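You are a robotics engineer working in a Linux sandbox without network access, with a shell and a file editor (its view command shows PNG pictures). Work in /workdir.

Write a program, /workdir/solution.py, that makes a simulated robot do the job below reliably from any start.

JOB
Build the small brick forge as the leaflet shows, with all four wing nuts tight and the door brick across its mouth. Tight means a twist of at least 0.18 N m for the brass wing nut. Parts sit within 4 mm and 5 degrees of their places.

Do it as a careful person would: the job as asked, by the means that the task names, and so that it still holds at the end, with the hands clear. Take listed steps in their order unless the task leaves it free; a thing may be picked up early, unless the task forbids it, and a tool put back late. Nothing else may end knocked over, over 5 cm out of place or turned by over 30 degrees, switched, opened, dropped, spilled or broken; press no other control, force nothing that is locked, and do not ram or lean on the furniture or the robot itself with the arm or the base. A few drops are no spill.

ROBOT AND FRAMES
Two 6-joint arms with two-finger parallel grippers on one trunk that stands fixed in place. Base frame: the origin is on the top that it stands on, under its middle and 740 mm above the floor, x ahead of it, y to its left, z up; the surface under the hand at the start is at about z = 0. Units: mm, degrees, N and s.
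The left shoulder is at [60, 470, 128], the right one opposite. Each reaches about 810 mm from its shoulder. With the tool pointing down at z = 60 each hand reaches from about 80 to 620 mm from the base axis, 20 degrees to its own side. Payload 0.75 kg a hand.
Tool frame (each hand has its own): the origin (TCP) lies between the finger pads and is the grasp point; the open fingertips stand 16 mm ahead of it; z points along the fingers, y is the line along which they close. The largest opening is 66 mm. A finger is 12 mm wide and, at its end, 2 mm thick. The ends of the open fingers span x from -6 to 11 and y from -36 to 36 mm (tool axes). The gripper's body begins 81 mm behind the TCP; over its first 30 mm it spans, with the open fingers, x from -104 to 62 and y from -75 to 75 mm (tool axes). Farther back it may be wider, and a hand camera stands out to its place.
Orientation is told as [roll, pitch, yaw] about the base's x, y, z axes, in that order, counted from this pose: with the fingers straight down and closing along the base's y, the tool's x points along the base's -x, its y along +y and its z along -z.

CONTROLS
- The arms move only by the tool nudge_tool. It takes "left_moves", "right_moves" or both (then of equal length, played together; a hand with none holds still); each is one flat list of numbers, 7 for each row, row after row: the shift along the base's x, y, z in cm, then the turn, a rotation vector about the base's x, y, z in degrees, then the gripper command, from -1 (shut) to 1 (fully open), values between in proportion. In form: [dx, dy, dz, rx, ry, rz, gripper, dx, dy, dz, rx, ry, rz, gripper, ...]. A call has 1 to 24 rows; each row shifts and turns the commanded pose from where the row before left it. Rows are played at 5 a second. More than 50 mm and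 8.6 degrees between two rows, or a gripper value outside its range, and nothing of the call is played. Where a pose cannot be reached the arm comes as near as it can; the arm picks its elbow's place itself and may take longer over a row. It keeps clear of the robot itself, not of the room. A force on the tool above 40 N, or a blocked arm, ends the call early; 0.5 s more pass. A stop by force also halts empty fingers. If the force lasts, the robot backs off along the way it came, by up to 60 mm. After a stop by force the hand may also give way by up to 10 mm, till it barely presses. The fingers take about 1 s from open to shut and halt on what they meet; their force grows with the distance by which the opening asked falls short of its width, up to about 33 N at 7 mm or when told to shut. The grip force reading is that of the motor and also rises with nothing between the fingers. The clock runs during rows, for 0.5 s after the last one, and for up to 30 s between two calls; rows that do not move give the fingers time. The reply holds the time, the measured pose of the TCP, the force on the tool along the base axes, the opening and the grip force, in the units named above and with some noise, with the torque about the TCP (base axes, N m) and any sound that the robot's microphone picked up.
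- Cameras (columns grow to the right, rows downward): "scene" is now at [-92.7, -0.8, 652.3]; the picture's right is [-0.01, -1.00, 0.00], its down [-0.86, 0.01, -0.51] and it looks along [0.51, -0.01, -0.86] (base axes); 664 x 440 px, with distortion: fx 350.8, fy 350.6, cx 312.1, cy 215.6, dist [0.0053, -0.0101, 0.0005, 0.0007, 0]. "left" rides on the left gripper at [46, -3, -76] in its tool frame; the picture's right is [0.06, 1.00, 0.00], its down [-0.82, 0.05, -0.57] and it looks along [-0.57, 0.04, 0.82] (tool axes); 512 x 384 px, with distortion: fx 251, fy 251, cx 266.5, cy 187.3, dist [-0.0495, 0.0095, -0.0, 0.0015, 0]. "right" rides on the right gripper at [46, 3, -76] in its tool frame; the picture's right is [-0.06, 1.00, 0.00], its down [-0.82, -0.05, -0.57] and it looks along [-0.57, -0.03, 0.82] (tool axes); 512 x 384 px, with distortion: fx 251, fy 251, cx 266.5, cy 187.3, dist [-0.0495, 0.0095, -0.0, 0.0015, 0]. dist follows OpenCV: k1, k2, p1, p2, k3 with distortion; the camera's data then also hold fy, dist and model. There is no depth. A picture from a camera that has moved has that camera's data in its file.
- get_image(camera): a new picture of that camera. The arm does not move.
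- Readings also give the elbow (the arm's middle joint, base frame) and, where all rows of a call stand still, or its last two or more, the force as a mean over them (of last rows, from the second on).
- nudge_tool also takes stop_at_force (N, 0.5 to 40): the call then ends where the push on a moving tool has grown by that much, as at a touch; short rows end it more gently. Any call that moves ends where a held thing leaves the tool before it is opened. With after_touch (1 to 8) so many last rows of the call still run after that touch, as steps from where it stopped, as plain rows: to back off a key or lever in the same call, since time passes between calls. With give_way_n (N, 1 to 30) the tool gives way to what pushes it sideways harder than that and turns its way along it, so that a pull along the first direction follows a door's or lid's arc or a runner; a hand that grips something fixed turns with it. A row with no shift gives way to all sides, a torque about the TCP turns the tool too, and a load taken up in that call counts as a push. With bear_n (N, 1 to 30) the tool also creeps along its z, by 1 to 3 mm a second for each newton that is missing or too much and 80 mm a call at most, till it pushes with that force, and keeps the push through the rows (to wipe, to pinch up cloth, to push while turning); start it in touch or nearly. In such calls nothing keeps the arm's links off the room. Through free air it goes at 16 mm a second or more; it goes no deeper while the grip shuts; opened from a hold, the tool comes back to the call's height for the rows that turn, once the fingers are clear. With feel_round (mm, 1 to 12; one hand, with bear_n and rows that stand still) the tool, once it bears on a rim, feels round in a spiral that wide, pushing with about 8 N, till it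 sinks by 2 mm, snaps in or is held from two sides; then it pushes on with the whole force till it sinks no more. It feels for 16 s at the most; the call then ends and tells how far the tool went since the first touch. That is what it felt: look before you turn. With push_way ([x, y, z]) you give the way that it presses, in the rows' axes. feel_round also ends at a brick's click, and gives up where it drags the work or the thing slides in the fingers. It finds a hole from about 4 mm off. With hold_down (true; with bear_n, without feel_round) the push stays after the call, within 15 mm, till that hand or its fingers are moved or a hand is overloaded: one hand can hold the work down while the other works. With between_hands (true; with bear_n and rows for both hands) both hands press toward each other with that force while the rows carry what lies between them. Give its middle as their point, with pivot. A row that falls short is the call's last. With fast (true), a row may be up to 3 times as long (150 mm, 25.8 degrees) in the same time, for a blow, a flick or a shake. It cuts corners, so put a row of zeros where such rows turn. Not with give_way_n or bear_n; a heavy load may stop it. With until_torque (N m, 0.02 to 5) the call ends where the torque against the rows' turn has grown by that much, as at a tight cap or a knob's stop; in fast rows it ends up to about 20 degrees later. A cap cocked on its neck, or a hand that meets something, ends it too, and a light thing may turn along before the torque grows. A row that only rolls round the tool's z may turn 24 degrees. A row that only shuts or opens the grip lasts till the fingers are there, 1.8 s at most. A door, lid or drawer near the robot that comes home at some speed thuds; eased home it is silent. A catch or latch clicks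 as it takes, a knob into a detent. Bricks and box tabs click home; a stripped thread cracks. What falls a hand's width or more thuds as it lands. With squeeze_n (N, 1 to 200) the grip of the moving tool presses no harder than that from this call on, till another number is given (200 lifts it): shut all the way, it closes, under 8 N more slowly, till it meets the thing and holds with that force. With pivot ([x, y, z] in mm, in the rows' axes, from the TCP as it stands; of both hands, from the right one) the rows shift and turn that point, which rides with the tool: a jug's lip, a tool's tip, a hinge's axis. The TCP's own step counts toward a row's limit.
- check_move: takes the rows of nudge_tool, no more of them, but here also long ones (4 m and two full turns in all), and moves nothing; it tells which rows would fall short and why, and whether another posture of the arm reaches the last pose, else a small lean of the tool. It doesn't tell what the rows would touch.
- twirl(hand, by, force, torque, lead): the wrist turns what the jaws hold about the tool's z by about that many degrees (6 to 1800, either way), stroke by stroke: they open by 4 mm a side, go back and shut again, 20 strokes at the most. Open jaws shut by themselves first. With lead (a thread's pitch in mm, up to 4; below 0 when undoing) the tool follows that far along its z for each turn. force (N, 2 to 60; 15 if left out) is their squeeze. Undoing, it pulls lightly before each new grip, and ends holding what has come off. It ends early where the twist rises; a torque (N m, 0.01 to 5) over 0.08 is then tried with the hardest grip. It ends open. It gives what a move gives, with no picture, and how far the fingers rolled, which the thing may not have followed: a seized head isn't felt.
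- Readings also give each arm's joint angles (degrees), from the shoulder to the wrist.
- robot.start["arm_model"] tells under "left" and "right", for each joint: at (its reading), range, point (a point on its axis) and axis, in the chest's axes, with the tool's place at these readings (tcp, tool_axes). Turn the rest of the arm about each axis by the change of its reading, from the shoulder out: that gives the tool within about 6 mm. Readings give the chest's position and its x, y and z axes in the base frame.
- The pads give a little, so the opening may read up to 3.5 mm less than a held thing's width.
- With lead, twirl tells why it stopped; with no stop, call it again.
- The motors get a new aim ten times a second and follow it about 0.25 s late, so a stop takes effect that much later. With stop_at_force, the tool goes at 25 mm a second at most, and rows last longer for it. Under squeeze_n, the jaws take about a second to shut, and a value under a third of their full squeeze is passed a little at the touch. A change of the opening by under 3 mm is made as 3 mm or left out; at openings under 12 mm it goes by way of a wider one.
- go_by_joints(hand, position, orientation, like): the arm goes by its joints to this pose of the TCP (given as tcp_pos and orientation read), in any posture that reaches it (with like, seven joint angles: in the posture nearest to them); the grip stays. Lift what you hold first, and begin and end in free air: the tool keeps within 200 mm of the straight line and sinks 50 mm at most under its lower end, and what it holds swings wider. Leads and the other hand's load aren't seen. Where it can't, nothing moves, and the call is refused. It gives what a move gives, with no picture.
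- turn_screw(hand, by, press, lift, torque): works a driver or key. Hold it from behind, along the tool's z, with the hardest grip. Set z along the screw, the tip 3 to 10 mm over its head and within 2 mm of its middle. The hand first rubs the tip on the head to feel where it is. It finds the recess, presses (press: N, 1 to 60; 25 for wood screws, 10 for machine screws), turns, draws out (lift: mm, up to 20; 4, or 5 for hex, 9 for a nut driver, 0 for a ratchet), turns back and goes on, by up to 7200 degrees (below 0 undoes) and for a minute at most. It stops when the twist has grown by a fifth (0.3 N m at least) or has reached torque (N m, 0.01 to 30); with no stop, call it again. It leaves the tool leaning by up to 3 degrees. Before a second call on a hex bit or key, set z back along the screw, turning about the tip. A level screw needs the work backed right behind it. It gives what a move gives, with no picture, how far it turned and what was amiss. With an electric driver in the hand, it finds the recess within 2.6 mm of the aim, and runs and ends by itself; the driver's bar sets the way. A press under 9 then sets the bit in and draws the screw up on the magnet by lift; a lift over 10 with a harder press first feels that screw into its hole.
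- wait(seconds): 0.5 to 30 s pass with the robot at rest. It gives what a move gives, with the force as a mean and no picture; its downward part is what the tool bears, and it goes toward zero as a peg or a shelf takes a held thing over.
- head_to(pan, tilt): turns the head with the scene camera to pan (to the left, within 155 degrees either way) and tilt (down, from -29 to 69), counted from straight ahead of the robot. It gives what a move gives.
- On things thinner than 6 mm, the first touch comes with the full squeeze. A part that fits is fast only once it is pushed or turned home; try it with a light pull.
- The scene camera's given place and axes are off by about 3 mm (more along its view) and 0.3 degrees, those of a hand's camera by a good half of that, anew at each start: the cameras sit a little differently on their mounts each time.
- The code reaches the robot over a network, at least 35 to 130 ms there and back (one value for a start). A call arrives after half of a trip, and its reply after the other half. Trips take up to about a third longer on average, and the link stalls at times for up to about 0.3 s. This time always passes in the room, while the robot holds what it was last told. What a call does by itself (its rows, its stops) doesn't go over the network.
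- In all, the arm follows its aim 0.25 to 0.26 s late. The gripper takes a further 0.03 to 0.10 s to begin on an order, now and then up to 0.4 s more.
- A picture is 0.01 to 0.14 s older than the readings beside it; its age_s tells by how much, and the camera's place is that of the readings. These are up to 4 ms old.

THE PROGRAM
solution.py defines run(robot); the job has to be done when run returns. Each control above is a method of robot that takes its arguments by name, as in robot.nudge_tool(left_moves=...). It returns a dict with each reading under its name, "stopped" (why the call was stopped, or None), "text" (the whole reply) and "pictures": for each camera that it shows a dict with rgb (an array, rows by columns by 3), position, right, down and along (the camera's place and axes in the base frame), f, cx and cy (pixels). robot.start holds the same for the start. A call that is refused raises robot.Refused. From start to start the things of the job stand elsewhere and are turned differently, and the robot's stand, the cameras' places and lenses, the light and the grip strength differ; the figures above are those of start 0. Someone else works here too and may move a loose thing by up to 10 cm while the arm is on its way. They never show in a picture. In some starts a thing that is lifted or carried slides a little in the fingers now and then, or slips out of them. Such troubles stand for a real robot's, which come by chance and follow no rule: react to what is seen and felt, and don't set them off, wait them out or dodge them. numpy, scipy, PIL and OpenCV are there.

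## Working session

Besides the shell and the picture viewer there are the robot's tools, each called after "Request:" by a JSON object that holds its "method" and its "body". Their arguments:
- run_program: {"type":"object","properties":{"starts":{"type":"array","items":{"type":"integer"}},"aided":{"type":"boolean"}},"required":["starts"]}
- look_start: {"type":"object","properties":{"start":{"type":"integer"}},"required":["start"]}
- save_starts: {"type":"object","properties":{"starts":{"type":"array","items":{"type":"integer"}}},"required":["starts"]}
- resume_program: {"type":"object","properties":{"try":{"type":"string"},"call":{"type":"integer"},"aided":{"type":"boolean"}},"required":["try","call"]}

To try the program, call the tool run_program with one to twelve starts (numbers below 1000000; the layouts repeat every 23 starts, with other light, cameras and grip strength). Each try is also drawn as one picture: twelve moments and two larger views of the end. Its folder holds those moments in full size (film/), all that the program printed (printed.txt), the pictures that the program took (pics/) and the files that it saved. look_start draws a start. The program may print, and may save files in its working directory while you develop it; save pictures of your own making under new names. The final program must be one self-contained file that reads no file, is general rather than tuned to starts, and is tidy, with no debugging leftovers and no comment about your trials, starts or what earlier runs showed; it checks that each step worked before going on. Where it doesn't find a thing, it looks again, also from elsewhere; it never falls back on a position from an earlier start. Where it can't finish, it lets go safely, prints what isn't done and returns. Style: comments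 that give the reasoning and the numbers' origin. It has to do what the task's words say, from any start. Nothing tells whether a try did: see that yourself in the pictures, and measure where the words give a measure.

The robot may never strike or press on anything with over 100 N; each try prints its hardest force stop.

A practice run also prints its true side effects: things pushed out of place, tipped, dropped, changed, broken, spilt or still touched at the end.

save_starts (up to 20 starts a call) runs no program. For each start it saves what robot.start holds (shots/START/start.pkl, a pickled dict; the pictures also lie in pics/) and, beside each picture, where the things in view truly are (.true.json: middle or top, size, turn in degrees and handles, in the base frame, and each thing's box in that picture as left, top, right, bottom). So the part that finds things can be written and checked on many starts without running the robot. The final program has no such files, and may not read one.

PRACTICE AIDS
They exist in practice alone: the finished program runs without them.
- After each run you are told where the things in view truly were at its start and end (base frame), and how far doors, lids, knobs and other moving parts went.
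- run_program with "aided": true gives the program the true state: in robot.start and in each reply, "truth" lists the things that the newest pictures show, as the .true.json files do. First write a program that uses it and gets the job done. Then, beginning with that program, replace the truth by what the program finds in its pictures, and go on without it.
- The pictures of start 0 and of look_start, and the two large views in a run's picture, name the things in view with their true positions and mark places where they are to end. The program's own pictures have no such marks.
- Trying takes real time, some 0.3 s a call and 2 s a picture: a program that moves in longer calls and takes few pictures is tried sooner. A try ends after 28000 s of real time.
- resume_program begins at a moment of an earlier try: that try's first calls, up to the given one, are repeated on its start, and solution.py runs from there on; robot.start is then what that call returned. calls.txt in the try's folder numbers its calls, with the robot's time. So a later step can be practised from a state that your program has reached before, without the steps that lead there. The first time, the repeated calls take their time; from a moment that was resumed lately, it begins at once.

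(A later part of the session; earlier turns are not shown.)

```bash
cd /workdir; ls; wc -l src/*.py dev/*.py; cat src/00_head.py src/10_geometry.py src/20_parts.py
```

```text
dev
pics
runs
shots
solution.py
src
start0
tmp
    11 src/00_head.py
   198 src/10_geometry.py
    73 src/20_parts.py
   130 src/30_picture.py
   211 src/40_arm.py
   360 src/50_world.py
   286 src/60_plan.py
   118 dev/ba.py
    16 dev/ba2.py
    30 dev/ba3.py
    33 dev/ba4.py
    39 dev/ba5.py
     6 dev/base.py
    26 dev/cal.py
    30 dev/cal2.py
     8 dev/cal3.py
    42 dev/cal4.py
    25 dev/cal5.py
    22 dev/col.py
    23 dev/fin.py
    14 dev/fin2.py
    28 dev/hold.py
    29 dev/kin.py
     5 dev/lf.py
    18 dev/lf2.py
    20 dev/t_detect.py
    28 dev/t_plan.py
    34 dev/tools.py
    15 dev/viz.py
    28 dev/x1.py
    32 dev/x2.py
    34 dev/x3.py
    34 dev/xlib.py
  2006 total
import collections
import functools
import itertools
import math

import cv2
import numpy as np
from numpy.linalg import norm
from scipy.linalg import block_diag
from scipy.spatial.transform import Rotation

# ---------------------------------------------------------------------------
# Geometry. A pose is a 4x4 matrix; a twist is [shift (mm), rotation vector (rad)].
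# ---------------------------------------------------------------------------

X, Y, Z = np.eye(3)
DEG = math.pi / 180


def rot(vec):
    return cv2.Rodrigues(np.asarray(vec, float))[0]


def rotvec(R):
    return Rotation.from_matrix(R).as_rotvec()


def pose(p=(0, 0, 0), R=None):
    T = np.eye(4)
    T[:3, 3] = p
    if R is not None:
        T[:3, :3] = R
    return T


def turn(axis, degrees):
    return pose(R=rot(np.asarray(axis, float) * degrees * DEG))


def flat(x, y, z, yaw):
    """The pose of a level thing at (x, y, z), turned by yaw degrees."""
    return pose((x, y, z)) @ turn(Z, yaw)


def inv(T):
    return pose(-T[:3, :3].T @ T[:3, 3], T[:3, :3].T)


def move(T, P):
    return np.asarray(P, float) @ T[:3, :3].T + T[:3, 3]


def move_many(poses, P):
    return P @ np.swapaxes(poses[..., :3, :3], -1, -2) + poses[..., None, :3, 3]


def twisted(T, twist):
    """T shifted, and turned about its own origin, in the axes of its parent frame."""
    return pose(T[:3, 3] + twist[:3], rot(twist[3:]) @ T[:3, :3])


def twist_between(A, B):
    return np.r_[B[:3, 3] - A[:3, 3], rotvec(B[:3, :3] @ A[:3, :3].T)]


def gap(A, B):
    """The distance (mm) and the angle (degrees) between two poses."""
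    t = twist_between(A, B)
    return norm(t[:3]), norm(t[3:]) / DEG


def yaw_of(T):
    return math.atan2(T[1, 0], T[0, 0]) / DEG


def tilt_of(T):
    return math.acos(min(1.0, max(-1.0, T[2, 2]))) / DEG


def unit(v):
    return v / np.maximum(norm(v, axis=-1, keepdims=True), 1e-12)


def skew(v):
    return np.array([[0, -v[2], v[1]], [v[2], 0, -v[0]], [-v[1], v[0], 0]])


def lever(centre, R=np.eye(3)):
    """Turns a twist about a centre, in the axes R, into one about the origin."""
    return np.block([[R, skew(centre) @ R], [0 * R, R]])


def twisted_many(T, twists):
    poses = np.tile(T, (len(twists), 1, 1))
    poses[:, :3, :3] = Rotation.from_rotvec(twists[:, 3:]).as_matrix() @ T[:3, :3]
    poses[:, :3, 3] += twists[:, :3]
    return poses


def spread(mm, degrees):
    """The covariance of a twist; each of the two is one standard deviation or three."""
    return np.diag(np.r_[np.broadcast_to(mm, 3), np.broadcast_to(degrees, 3) * DEG] ** 2)


class Solid:
    """A convex body between two polygons with the same number of corners."""

    def __init__(self, lower, upper, step=5.0):
        lower, upper = np.asarray(lower, float), np.asarray(upper, float)
        n = len(lower)
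        self.corners = np.vstack([lower, upper])
        self.middle = self.corners.mean(0)
        after = np.roll(np.arange(n), -1)
        sides = np.cross(lower[after] - lower, upper - lower)
        caps = [np.cross(c[1] - c[0], c[2] - c[1]) for c in (lower, upper)]
        normals = unit(np.vstack([sides, caps]))
        on_face = np.vstack([lower, lower[:1], upper[:1]])
        self.normals = normals * np.sign(((on_face - self.middle) * normals).sum(1))[:, None]
        self.offsets = (self.normals * on_face).sum(1)
        # Points along the edges, each with its direction and the normals of the two faces.
        self.edges = []
        for i in range(n):
            for a, b, other in ((lower[i], lower[after[i]], n), (upper[i], upper[after[i]], n + 1),
                                (lower[i], upper[i], (i - 1) % n)):
                count = max(1, round(norm(b - a) / step))
                for s in (np.arange(count) + 0.5) / count:
                    self.edges.append([a + s * (b - a), unit(b - a), self.normals[i], self.normals[other]])

    def hides(self, eye, P, slack):
        """Which of the points lie more than slack behind where their line of sight enters the body."""
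        ray = P - eye
        length = norm(ray, axis=1)
        along = ray @ self.normals.T / length[:, None]
        room = self.offsets - 0.05 - self.normals @ eye
        reach = room / np.where(np.abs(along) < 1e-9, 1e-9, along)
        enter = np.where(along < 0, reach, 0).max(1)
        leave = np.where(along >= 0, reach, np.inf).min(1)
        return (enter < leave) & (enter < length - slack)


def box(xs, ys, zs, step=5.0):
    ring = [(xs[0], ys[0]), (xs[1], ys[0]), (xs[1], ys[1]), (xs[0], ys[1])]
    return Solid([(*c, zs[0]) for c in ring], [(*c, zs[1]) for c in ring], step)


def block(length, width, height):
    return box((-length / 2, length / 2), (-width / 2, width / 2), (-height / 2, height / 2))


def shifted(solid, T, step=5.0):
    return Solid(*np.split(move(T, solid.corners), 2), step)


def cone(x, y, zs, radii, step=5.0, sides=16):
    angles = np.arange(sides) * 2 * math.pi / sides
    # The polygon is widened to the mean width of the circle that it stands for.
    wide = math.pi / sides / math.sin(math.pi / sides)
    rings = [np.c_[x + wide * r * np.cos(angles), y + wide * r * np.sin(angles), np.full(sides, z)]
             for z, r in zip(zs, radii)]
    return Solid(*rings, step)


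class Shape:
    """Convex solids and the rims of holes (x, y, z, radius, side): what a camera sees of a thing."""

    def __init__(self, solids, holes=()):
        self.solids = solids
        rows = [edge for solid in solids for edge in solid.edges]
        on_solids = len(rows)
        for x, y, z, radius, side in holes:
            for a in np.arange(16) * math.pi / 8:
                out = np.array([math.cos(a), math.sin(a), 0])
                rows.append([np.array([x, y, z]) + radius * out, np.cross(Z, out), side * Z, side * Z])
        self.rim = np.arange(len(rows)) >= on_solids
        self.points, self.tangents, self.face_a, self.face_b = np.array(rows).transpose(1, 0, 2)
        # Faces less than 30 degrees apart stand for a round surface: it shows only as an outline.
        self.round = ((self.face_a * self.face_b).sum(1) > math.cos(30 * DEG)) & ~self.rim
        self.corners = np.vstack([s.corners for s in solids])
        self.low, self.high = self.corners.min(0), self.corners.max(0)
        self.middle = (self.low + self.high) / 2
        self.radius = norm(self.corners - self.middle, axis=1).max()
        self.skin = np.vstack([self.corners, self.points[~self.rim]])
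        self.normals = np.vstack([s.normals for s in solids])
        self.offsets = np.concatenate([s.offsets for s in solids])
        self.firsts = np.cumsum([0] + [len(s.offsets) for s in solids[:-1]])

    def facing(self, eye, rows=slice(None)):
        """Which edge points show from an eye (or from each of several eyes)."""
        sight = unit(eye[..., None, :] - self.points[rows])
        a, b = (sight * self.face_a[rows]).sum(-1), (sight * self.face_b[rows]).sum(-1)
        return np.where(self.round[rows], (a > 0) != (b > 0), np.maximum(a, b) > 0.03)

    def distance(self, P):
        """A lower bound on the distance of points from the shape; below 0 inside it."""
        return np.maximum.reduceat(P @ self.normals.T - self.offsets, self.firsts, axis=1).min(1)


def clearance(a, A, b, B, enough):
    """The room between two shapes at the poses A and B; only values under enough are exact."""
    room = norm(move(A, a.middle) - move(B, b.middle)) - a.radius - b.radius
    if room >= enough:
        return room
    room = enough
    for one, other, T in ((a, b, inv(B) @ A), (b, a, inv(A) @ B)):
        P = move(T, one.skin)
        P = P[((P > other.low - enough) & (P < other.high + enough)).all(1)]
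        if len(P):
            room = min(room, other.distance(P).min())
    return room
# ---------------------------------------------------------------------------
# The parts and their places. Sizes (mm) are measured on the parts, places on the leaflet.
# The forge's frame lies on the table midway between the four rods; x runs from mouth to back.
# ---------------------------------------------------------------------------

FLOOR, ROD_TOP, STRAP_TOP = 38.0, 148.0, 139.0
RODS = [(x, y) for x in (51.0, -51.0) for y in (59.0, -59.0)]


class Kind:
    """A sort of thing: its shape, the colour of its first solid, and the ways it can lie on the table."""

    def __init__(self, name, count, colour, shape, rests, same=()):
        self.name, self.count, self.colour, self.shape = name, count, colour, shape
        self.rests = rests
        self.same = [np.eye(4), *same]  # turns that leave it looking and working the same
        first = shape.solids[0]
        picks = first.corners[:: max(1, len(first.corners) // 8)]
        self.core = np.vstack([first.middle + s * (picks - first.middle) for s in (0.35, 0.75)])
        self.beyond = np.zeros((0, 3))  # points just past its ends, where its colour must have stopped


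def brick(name, count, size, holes=(), bore=0.0, colour="grey"):
    rims = [(x, 0, side * size[2] / 2, bore / 2, side) for x in holes for side in (1, -1)]
    rests = [pose((0, 0, size[2] / 2)), pose((0, 0, size[1] / 2)) @ turn(X, 90)]
    kind = Kind(name, count, colour, Shape([block(*size)], rims), rests, [turn(axis, 180) for axis in (Z, X, Y)])
    kind.beyond = np.array([(side * (size[0] / 2 + 0.55 * size[2] + 5), y, 0) for side in (1, -1) for y in (-6, 6)])
    return kind


def wing(side):
    outline = [(5.6, 2.8), (11.5, 4.3), (15.7, 9.8), (16.2, 13.8), (14.2, 16.8), (10.7, 17.4), (8, 14), (5.2, 7.4)]
    return Solid(*[[(side * x, y, z) for x, z in outline] for y in (-1.3, 1.3)], step=2.0)


BASE = Kind("base", 1, "red", Shape(
    [box((-115, 84), (-85, 85), (18.5, FLOOR)), box((-135.5, 91.5), (-95, 95), (14, 18.5)),
     box((-119, -115), (-85, 85), (18.5, 46))] + [cone(x, y, (FLOOR, ROD_TOP), (3, 3), 6) for x, y in RODS]),
    [np.eye(4)])
WALL = brick("wall brick", 4, (152, 36, 32), (51, -51), 8)
SHORT = brick("short brick", 2, (78, 36, 32))
ROOF = brick("roof brick", 2, (154, 50, 32), (59, -59), 8)
SOCKET = brick("burner brick", 1, (154, 48, 56), (0,), 23.4)
STRAP = brick("strap", 2, (150, 25, 5), (59, -59), 7.5, "dark")
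STRAP.rests = [pose((0, 0, 14.5)), pose((0, 0, 2.5))]  # on the rack's bars, or on the table
DOOR = Kind("door brick", 1, "red", Shape(
    [box((-55, 55), (-16, 16), (0, 50)), cone(0, 0, (50, 61), (4, 4)), cone(0, 0, (61, 73), (9.4, 9.4))]),
    [np.eye(4), pose((0, 30, 16)) @ turn(X, 90)], [turn(Z, 180)])
COLLAR = 51.0  # the underside of the burner's collar, from its foot
BURNER = Kind("burner", 1, "brass", Shape(
    [cone(0, 0, (124, 135), (5.7, 5.7)), cone(0, 0, (135, 147), (3.3, 3.3)), cone(0, 0, (0, COLLAR), (10.5, 10.5)),
     cone(0, 0, (COLLAR, 59), (18, 18), 9), cone(0, 0, (59, 100), (10.5, 10.5)), cone(0, 0, (100, 124), (10.5, 19))]),
    [np.eye(4), pose((0, 73, 17.3)) @ turn(X, 89.2)])
# A wing nut lies on its wings and the rim of its boss, or stands on its boss.
NUT_LYING, NUT_STANDING = pose((0, 7, 8.2)) @ turn(X, 112), np.eye(4)
NUT = Kind("wing nut", 4, "brass", Shape([cone(0, 0, (0, 8.5), (7.2, 5.7), 9), wing(1), wing(-1)],
                                         [(0, 0, 0, 3.6, -1), (0, 0, 8.5, 3.2, 1)]),
           [NUT_LYING, NUT_STANDING], [turn(Z, 180)])
NUT.core = np.array([(side * x, 0, z) for side in (1, -1) for x, z in ((4, 2), (4, 6), (8, 7), (11, 9), (12, 14), (14, 12))])
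# Things that only have to be avoided: the leaflet, which leans back, and the burner's wooden holder.
LEAFLET = Kind("leaflet", 1, "grey", Shape([shifted(box((0, 3), (-210, 210), (0, 300)), pose((0, 0, 6)) @ turn(Y, 30), 15)]), [np.eye(4)])
HOLDER = Kind("holder", 1, "wood", Shape([box((-35, 35), (-35, 35), (0, 45))], [(0, 0, 45, 12, 1)]), [np.eye(4)])
KINDS = [BASE, LEAFLET, HOLDER, WALL, SHORT, ROOF, STRAP, NUT, SOCKET, BURNER, DOOR]

# The leaflet's steps 2 to 11, each part with its pose in the forge's frame.
STEPS = (
    [(WALL, flat(0, y, 54, 0)) for y in (59, -59)] + [(SHORT, flat(58, 0, 54, 90))]
    + [(WALL, flat(0, y, 86, 0)) for y in (59, -59)] + [(SHORT, flat(58, 0, 86, 90))]
    + [(ROOF, flat(x, 0, 118, 90)) for x in (51, -51)]
    + [(STRAP, flat(x, 0, 136.5, 90)) for x in (51, -51)]
    + [(NUT, flat(x, y, STRAP_TOP, 0)) for x, y in RODS]
    + [(SOCKET, flat(0, 0, 130, 90)), (BURNER, flat(0, 0, 158 - COLLAR, 0)), (DOOR, flat(-96, 0, FLOOR, 90))]
)
```

```bash
cd /workdir; cat src/30_picture.py src/40_arm.py
```

```text
# ---------------------------------------------------------------------------
# Pictures: the lens model, and finding the edges of known shapes.
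# ---------------------------------------------------------------------------


class Picture:
    def __init__(self, data):
        self.rgb = np.asarray(data["rgb"])
        self.height, self.width = self.rgb.shape[:2]
        self.f = np.array([data["f"], data.get("fy", data["f"])], float)
        self.centre = np.array([data["cx"], data["cy"]], float)
        self.dist = np.asarray(data.get("dist", np.zeros(5)), float)
        u, _, v = np.linalg.svd(np.array([data["right"], data["down"], data["along"]], float).T)
        self.told = pose(data["position"], u @ v)
        # Edges are sought in the root of the brightness and in two colour differences, which are
        # weighted up: a shaded brick is as dark as the table, but greyer.
        root = np.sqrt(self.rgb.astype(np.float32) + 6)
        mix = np.array([[1 / 3, 1 / 3, 1 / 3], [0.8, 0, -0.8], [-0.6, 1.2, -0.6]], np.float32)
        self.tones = cv2.GaussianBlur(root @ mix.T, (0, 0), 0.6)
        self.maps = {}
        self.colours = {}
        self.robot = np.zeros((self.height, self.width), np.uint8)  # 1 where the robot is in the way

    def project(self, Q):
        """The pixels of points given in the camera's frame."""
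        k1, k2, p1, p2, k3 = self.dist
        depth = np.maximum(Q[..., 2], 1.0)
        x, y = np.clip(Q[..., 0] / depth, -2, 2), np.clip(Q[..., 1] / depth, -2, 2)
        r2 = x * x + y * y
        gain = 1 + r2 * (k1 + r2 * (k2 + r2 * k3))
        u = x * gain + 2 * p1 * x * y + p2 * (r2 + 2 * x * x)
        v = y * gain + p1 * (r2 + 2 * y * y) + 2 * p2 * x * y
        return np.stack([u, v], -1) * self.f + self.centre

    def slopes(self, Q):
        """How the pixels of these points change with them: N x 2 x 3."""
        here = self.project(Q)
        return np.stack([(self.project(Q + 0.05 * e) - here) / 0.05 for e in np.eye(3)], -1)

    def rays(self, pixels):
        K = np.array([[self.f[0], 0, self.centre[0]], [0, self.f[1], self.centre[1]], [0, 0, 1]])
        flat_points = cv2.undistortPoints(np.asarray(pixels, float).reshape(-1, 1, 2), K, self.dist)[:, 0]
        return np.c_[flat_points, np.ones(len(flat_points))]

    def inside(self, pixels, border=3):
        return ((pixels >= border) & (pixels <= np.array([self.width, self.height]) - 1 - border)).all(-1)

    def sample(self, image, pixels):
        pixels = pixels.astype(np.float32)
        return cv2.remap(image, pixels[..., 0], pixels[..., 1], cv2.INTER_LINEAR, borderMode=cv2.BORDER_REPLICATE)

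    def pick(self, image, pixels, *layer):
        """The values of the nearest pixels; 0 outside the picture."""
        u = np.clip(pixels[..., 0] + 0.5, 0, self.width - 1).astype(int)
        v = np.clip(pixels[..., 1] + 0.5, 0, self.height - 1).astype(int)
        return image[(*layer, v, u)] * self.inside(pixels, 0)

    def clear(self, pixels):
        return self.inside(pixels) & (self.pick(self.robot, pixels) == 0)

    def paint(self, mask, Q, rim=0):
        """Marks the outline of a convex body, given by its corners in the camera's frame."""
        if Q[:, 2].max() > 20:
            hull = cv2.convexHull(np.round(self.project(Q)).astype(np.int32))
            cv2.fillConvexPoly(mask, hull, 1)
            cv2.polylines(mask, [hull], True, 1, 2 * rim + 1)

    def sort_colours(self, table_pixels):
        """Evidence (0 to 1) for each colour, judged against the table, which takes out the camera's cast."""
        logs = np.log(cv2.GaussianBlur(self.rgb.astype(np.float32), (0, 0), 0.8) + 8)
        red, green, blue = logs.transpose(2, 0, 1)
        tints = np.dstack([red - blue, green - (red + blue) / 2, green])
        table = np.stack([self.pick(tints[..., i], table_pixels) for i in range(3)], 1)
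        if len(table) > 20:
            tints -= np.median(table[table[:, 0] >= np.percentile(table[:, 0], 75) - 0.15], 0)
        else:
            tints -= [0.46, 0.07, 4.65]  # the table under ordinary light
        warm, yellow, light = tints.transpose(2, 0, 1)
        # Against the table, bricks and steel are 0.2 to 0.4 less warm, the red bricks 0.2 warmer
        # and 0.03 less yellow, brass 0.1 to 0.3 yellower; the table itself scatters by 0.04 and 0.01.
        grey = np.clip((-warm - 0.08) / 0.1, 0, 1)
        brass = np.clip((yellow - 0.045) / 0.05, 0, 1)
        reddish = np.clip((warm - 3 * yellow - 0.1) / 0.12, 0, 1) * (1 - brass) * (warm > 0)
        glint = np.clip((light - 0.4) / 0.2, 0, 1) * (cv2.dilate(brass, np.ones((7, 7))) > 0.9)
        self.colours = {"grey": grey, "red": reddish, "brass": np.maximum(brass, glint),
                        "dark": grey * np.clip((0.5 - light) / 0.4, 0, 1),
                        "wood": np.clip((yellow - 0.005) / 0.02, 0, 1) * (1 - brass) * np.clip((light + 0.3) / 0.3, 0, 1)}

    def find_edges(self, pixels, normals, reach):
        """For each point the offset along its normal to the likeliest edge, and that edge's strength."""
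        steps = np.arange(-math.ceil(reach) - 1.5, math.ceil(reach) + 2, 0.5)
        line = pixels[:, None] + steps[None, :, None] * normals[:, None]
        sideways = normals[:, None, ::-1] * [1, -1]
        profile = sum(self.sample(self.tones, line + s * sideways) for s in (-1, 0, 1)) / 3
        slope = norm(profile[:, 2:] - profile[:, :-2], axis=2)
        left, middle, right = slope[:, :-2], slope[:, 1:-1], slope[:, 2:]
        steps = steps[2:-2]
        peak = (middle >= left) & (middle > right)
        merit = peak * np.minimum(middle, 1.0) * np.exp(-0.5 * (steps / (0.7 * reach)) ** 2)
        rows, best = np.arange(len(pixels)), merit.argmax(1)
        a, b, c = left[rows, best], middle[rows, best], right[rows, best]
        fine = np.clip(0.25 * (c - a) / np.maximum(2 * b - a - c, 1e-6), -0.25, 0.25)
        return steps[best] + fine, b * peak[rows, best]

    def edge_maps(self, blur):
        """Eight maps, one for each direction, of how near a pixel is to an edge across that direction."""
        if "sharp" not in self.maps:
            gx, gy = (cv2.Sobel(self.tones, cv2.CV_32F, *d) / 8 for d in ((1, 0), (0, 1)))
            xx, yy, xy = (gx * gx).sum(2), (gy * gy).sum(2), (gx * gy).sum(2)
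            strength = np.clip((np.sqrt(xx + yy) - 0.12) / 0.45, 0, 1)
            double = np.arctan2(2 * xy, xx - yy)
            self.maps["sharp"] = [strength * np.maximum(np.cos(double - k * math.pi / 4), 0) ** 2 for k in range(8)]
        if blur not in self.maps:
            size = 2 * round(0.7 * blur) + 1
            disc = cv2.getStructuringElement(cv2.MORPH_ELLIPSE, (size, size))
            self.maps[blur] = np.array([cv2.GaussianBlur(cv2.dilate(m.astype(np.float32), disc), (0, 0), 0.6 * blur)
                                        for m in self.maps["sharp"]])
        return self.maps[blur]

    def edge_support(self, pixels, normals, blur):
        """Edge evidence (0 to 1) at pixels (... x N x 2) for edges with these normals."""
        way = np.round(np.arctan2(normals[..., 1], normals[..., 0]) / (math.pi / 8)).astype(int) % 8
        return self.pick(self.edge_maps(blur), pixels, way)

    def outline(self, shape, poses, rows):
        """Pixels and normals of a shape's edge points, for one pose in the camera's frame or many."""
        R = np.swapaxes(poses[..., :3, :3], -1, -2)
        Q, D = shape.points[rows] @ R + poses[..., None, :3, 3], shape.tangents[rows] @ R
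        along = unit(D[..., :2] * Q[..., 2:] - Q[..., :2] * D[..., 2:])
        return self.project(Q), along[..., ::-1] * [1, -1], Q
# ---------------------------------------------------------------------------
# An arm: its chain, its errors, its bulk, and moving it in spite of the joints' friction.
# Joint angles are in degrees and turn the same way for both arms.
# ---------------------------------------------------------------------------

# Link sizes as arm_model gives them.
UPPER_ARM, FOREARM, HAND = np.array([59.55, 0, 300.0]), 300.0, 199.7
# The joints' ranges less some room for corrections. The elbow is straight at 11.2 degrees; the
# wrist stays bent one way, so that each pose has one posture and no path meets a singularity.
LOW = np.array([-150, -95, 19, -165, 18, -168.0])
HIGH = np.array([150, 67, 168, 165, 122, 168.0])
# A joint at rest starts to move once its aim lies this far off, and stops within SCATTER of where it should.
BAND = np.array([0.17, 0.72, 0.40, 0.15, 0.24, 0.20])
SCATTER = np.array([0.06, 0.18, 0.12, 0.06, 0.07, 0.07])
OPEN = 66.0


def chain(q):
    """The tool's pose from the shoulder, and each joint's axis and a point on it."""
    a = np.asarray(q) * DEG
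    turret = rot(Z * a[0])
    elbow = turret @ rot(Y * a[1]) @ UPPER_ARM
    forearm = turret @ rot(Y * (a[1] + a[2] - math.pi / 2))
    wrist = elbow + FOREARM * forearm[:, 0]
    fork = forearm @ rot(X * a[3]) @ rot(Y * a[4])
    tool = pose(wrist + HAND * fork[:, 0], fork @ rot(X * a[5]) @ rot(Y * math.pi / 2))
    axes = np.array([Z, turret[:, 1], turret[:, 1], forearm[:, 0], fork[:, 1], fork[:, 0]])
    return tool, axes, np.array([0 * Z, 0 * Z, elbow, wrist, wrist, wrist])


def solve_chain(T):
    """The angles that bring the tool to a pose given from the shoulder; a straight arm if it is too far."""
    wrist = T[:3, 3] - HAND * T[:3, 2]
    upper, crook = norm(UPPER_ARM), math.atan2(UPPER_ARM[0], UPPER_ARM[2])
    bend = math.acos(min(1, max(-1, (wrist @ wrist - upper ** 2 - FOREARM ** 2) / (2 * upper * FOREARM))))
    swing = math.atan2(wrist[1], wrist[0])
    lean = (math.atan2(math.hypot(wrist[0], wrist[1]), wrist[2]) - crook
            - math.atan2(FOREARM * math.sin(bend), upper + FOREARM * math.cos(bend)))
    M = (rot(Z * swing) @ rot(Y * (lean + bend + crook - math.pi / 2))).T @ T[:3, :3] @ rot(-Y * math.pi / 2)
    return np.array([swing, lean, bend + crook, math.atan2(M[1, 0], -M[2, 0]),
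                     math.acos(min(1, max(-1, M[0, 0]))), math.atan2(M[0, 1], M[0, 2])]) / DEG


@functools.lru_cache(None)
def gripper(width):
    """The fingers, rail, camera, bracket and motor in the tool's frame, measured on pictures of a hand."""
    solids = [box((-32, 32), (-76, 76), (-112, -81), 9), box((32, 63), (-20, 20), (-110, -76), 9),
              box((-112, -32), (-29, 29), (-150, -101), 12), box((-36, 36), (-46, 46), (-190, -112), 15)]
    for s in (1, -1):
        def ring(x, y, z):
            return [(a * x, s * (width / 2 + b), z) for a, b in ((-1, y[0]), (1, y[0]), (1, y[1]), (-1, y[1]))]
        solids += [Solid(ring(6, (0, 2.5), 16), ring(30, (3, 26), -52)), Solid(ring(30, (3, 26), -52), ring(30, (3, 36), -81), 9)]
    return Shape(solids)


def finger_outlines(width):
    """Convex clouds, in the tool's frame, that cover what the hand's camera sees of the fingers."""
    blade = [(6.7, -0.7, 16.8), (-4.5, -0.7, 16), (6.7, 2.5, 16.8), (12.5, 4, -31), (13.5, 27, -33), (-30, 5, -54), (-30, 40, -60)]
    knuckle = [(x, y, z) for x, z in ((17, -40), (28, -48), (28, -60), (18, -62)) for y in (4, 19)]
    root = [(x, y, z) for x, z in ((19, -58), (-30, -54), (-30, -72), (19, -70)) for y in (4.5, 28)]
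    return [(np.array(cloud) + Y * width / 2) * [1, s, 1] for cloud in (blade, knuckle, root) for s in (1, -1)]


class Trouble(Exception):
    """A step did not come off as planned."""


class Arm:
    ERRORS = 18  # joint offsets, the shoulder's twist, and a twist of the tool that fades as the arm moves on

    def __init__(self, robot, side):
        self.robot, self.side = robot, side
        self.shoulder = np.array([60.0, 470.0 if side == "left" else -470.0, 128.0])
        self.offsets, self.mounting, self.drift = np.zeros(6), np.zeros(6), np.zeros(6)
        self.at = None  # where these errors lie in the world's state
        self.read(robot.start)
        self.aim = self.q.copy()
        self.bias = np.zeros(6)  # the middle of each joint's dead band, off its aim: the load's doing
        self.opening = OPEN
        self.load = None

    def read(self, reply):
        R = Rotation.from_euler("xyz", reply[self.side + "_orientation"], degrees=True).as_matrix()
        self.set_told(pose(reply[self.side + "_tcp_pos"], R @ np.diag([-1.0, 1, -1])))
        self.width = reply[self.side + "_width"]
        self.reply = reply

    def set_told(self, T):
        self.told = T
        self.q = solve_chain(pose(-self.shoulder) @ T)

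    def root(self):
        return twisted(pose(self.shoulder), self.mounting)

    def tool_at(self, q):
        """Where the tool truly is when the joints read q."""
        return twisted(self.root() @ chain(q + self.offsets)[0], self.drift)

    @property
    def T(self):
        return self.tool_at(self.q)

    def angles_for(self, T):
        return solve_chain(inv(self.root()) @ twisted(T, -self.drift)) - self.offsets

    def reach(self, T):
        """The readings at which the tool is truly at T, or None where it cannot get there."""
        q = self.angles_for(T)
        return q if (q > LOW).all() and (q < HIGH).all() and q[2] + self.offsets[2] > LOW[2] - 4 else None

    def joint_twists(self, q):
        """The tool's twist about the origin for one degree of each joint."""
        _, axes, points = chain(q + self.offsets)
        root = self.root()
        axes = axes @ root[:3, :3].T
        return np.vstack([np.cross(move(root, points), axes).T, axes.T]) * DEG

    def slopes(self, size):
        J = np.zeros((6, size))
        J[:, self.at] = np.hstack([self.joint_twists(self.q), lever(self.shoulder), lever(self.T[:3, 3])])
        return J

    def correct(self, step):
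        self.offsets, self.mounting, self.drift = np.split(np.r_[self.offsets, self.mounting, self.drift] + step, 3)

    def balls(self, q):
        """The middles of balls of 45 mm radius that cover the upper arm, forearm and wrist."""
        tool, _, points = chain(q)
        elbow, wrist = points[2], points[3]
        return self.shoulder + np.vstack([np.linspace(0.4 * elbow, elbow, 4), np.linspace(elbow, wrist, 8)[1:],
                                          wrist + 45 * tool[:3, 2]])

    def call(self, name, **arguments):
        reply = getattr(self.robot, name)(**arguments)
        self.read(reply)
        return reply

    def play(self, aims, pace=40.0, rests=1, **options):
        """Takes the joints' aim through a list of angles, at most pace mm a row. Returns why it stopped early."""
        rows, here = [], self.aim
        for aim in aims:
            far, angle = np.max([gap(chain(here + (aim - here) * s)[0], chain(here + (aim - here) * (s + 0.1))[0])
                                 for s in (0, 0.45, 0.9)], 0) * 10
            rolling = np.abs(aim - here)[:5].max() < 1e-6
            count = max(1, math.ceil(far / pace), math.ceil(angle / (20 if rolling else min(7.8, pace / 3))))
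            poses = [chain(q)[0] for q in np.linspace(here, aim, count + 1)]
            rows += [twist_between(a, b) / [10, 10, 10, DEG, DEG, DEG] for a, b in zip(poses, poses[1:])]
            here = aim
        rows += [np.zeros(6)] * rests
        self.aim = here
        for first in range(0, len(rows), 24):
            moves = [float(v) for row in rows[first:first + 24] for v in (*row, 2 * self.opening / OPEN - 1)]
            stopped = self.call("nudge_tool", **{self.side + "_moves": moves}, **options)["stopped"]
            if stopped:
                self.aim = self.q.copy()  # after a stop the robot goes on from where the arm is
                return stopped
        return None

    def follow(self, path, pace=40.0, free=True):
        """Leads the joints along a list of angles, each with its aim ahead by its dead band."""
        start = here = self.q
        aims, lead = [], np.zeros(6)
        for q in path:
            last_lead, lead = lead, np.clip((q - here) / 0.04, -1, 1) * BAND
            if np.abs(lead - last_lead).max() > 0.2 and pace < 20:
                aims.append(here + self.bias + lead)
            aims.append(q + self.bias + lead)
            here = q
        stopped = self.play(aims, pace)
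        if stopped:
            raise Trouble(f"the {self.side} arm was stopped: {stopped}")
        if free:  # a joint that has moved stands at the edge of its band, which shows where the band lies
            moved = (np.abs(lead) == BAND) & (np.abs(self.q - (path[-2] if len(path) > 1 else start)) > 0.12)
            stuck = (np.abs(lead) == BAND) & ~moved
            self.bias = np.where(moved, self.aim - self.q - lead, self.bias)
            self.bias = np.clip(self.bias + stuck * (0.6 * (here - self.q) + 0.15 * lead), -3, 3)

    def miss(self, goal, point):
        """The twist from the tool to a goal, told at a point of the tool's frame."""
        return twist_between(self.T @ pose(point), goal @ pose(point))

    def settle(self, goal, slack, point=(0, 0, 0), tries=8):
        """Brings the tool to a pose. slack is the miss that is just allowed at the point, for each
        part of a twist (mm, degrees). Returns the miss as a multiple of the slack."""
        weights = 1 / (np.asarray(slack, float) * [1, 1, 1, DEG, DEG, DEG])
        for attempt in range(tries + 1):
            miss = weights * self.miss(goal, point)
            if np.abs(miss).max() < 1 or attempt == tries:
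                return np.abs(miss).max()
            J = weights[:, None] * lever(-move(self.T, point)) @ self.joint_twists(self.q)
            # Each joint that is moved adds its own scatter, so only those are moved that earn it.
            best, step = np.inf, None
            for chosen in itertools.islice(itertools.product((False, True), repeat=6), 1, None):
                chosen = np.array(chosen)
                part = np.linalg.lstsq(J[:, chosen], miss, rcond=None)[0]
                cost = ((miss - J[:, chosen] @ part) ** 2).sum() + ((J * SCATTER)[:, chosen] ** 2).sum() + (part ** 2).sum() / 50
                if cost < best:
                    best, step = cost, np.zeros(6)
                    step[chosen] = part
            self.follow([self.q + step])

    def line(self, goal, step=12.0):
        """The angles along a straight line from the tool to a pose."""
        here = self.T
        twist = twist_between(here, goal)
        count = max(1, math.ceil(max(norm(twist[:3]), 200 * norm(twist[3:])) / step))
        return [self.angles_for(twisted(here, twist * (i + 1) / count)) for i in range(count)]

    def set_opening(self, width):
        self.opening = min(OPEN, max(0.0, width))
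        self.play([], rests=2)
```

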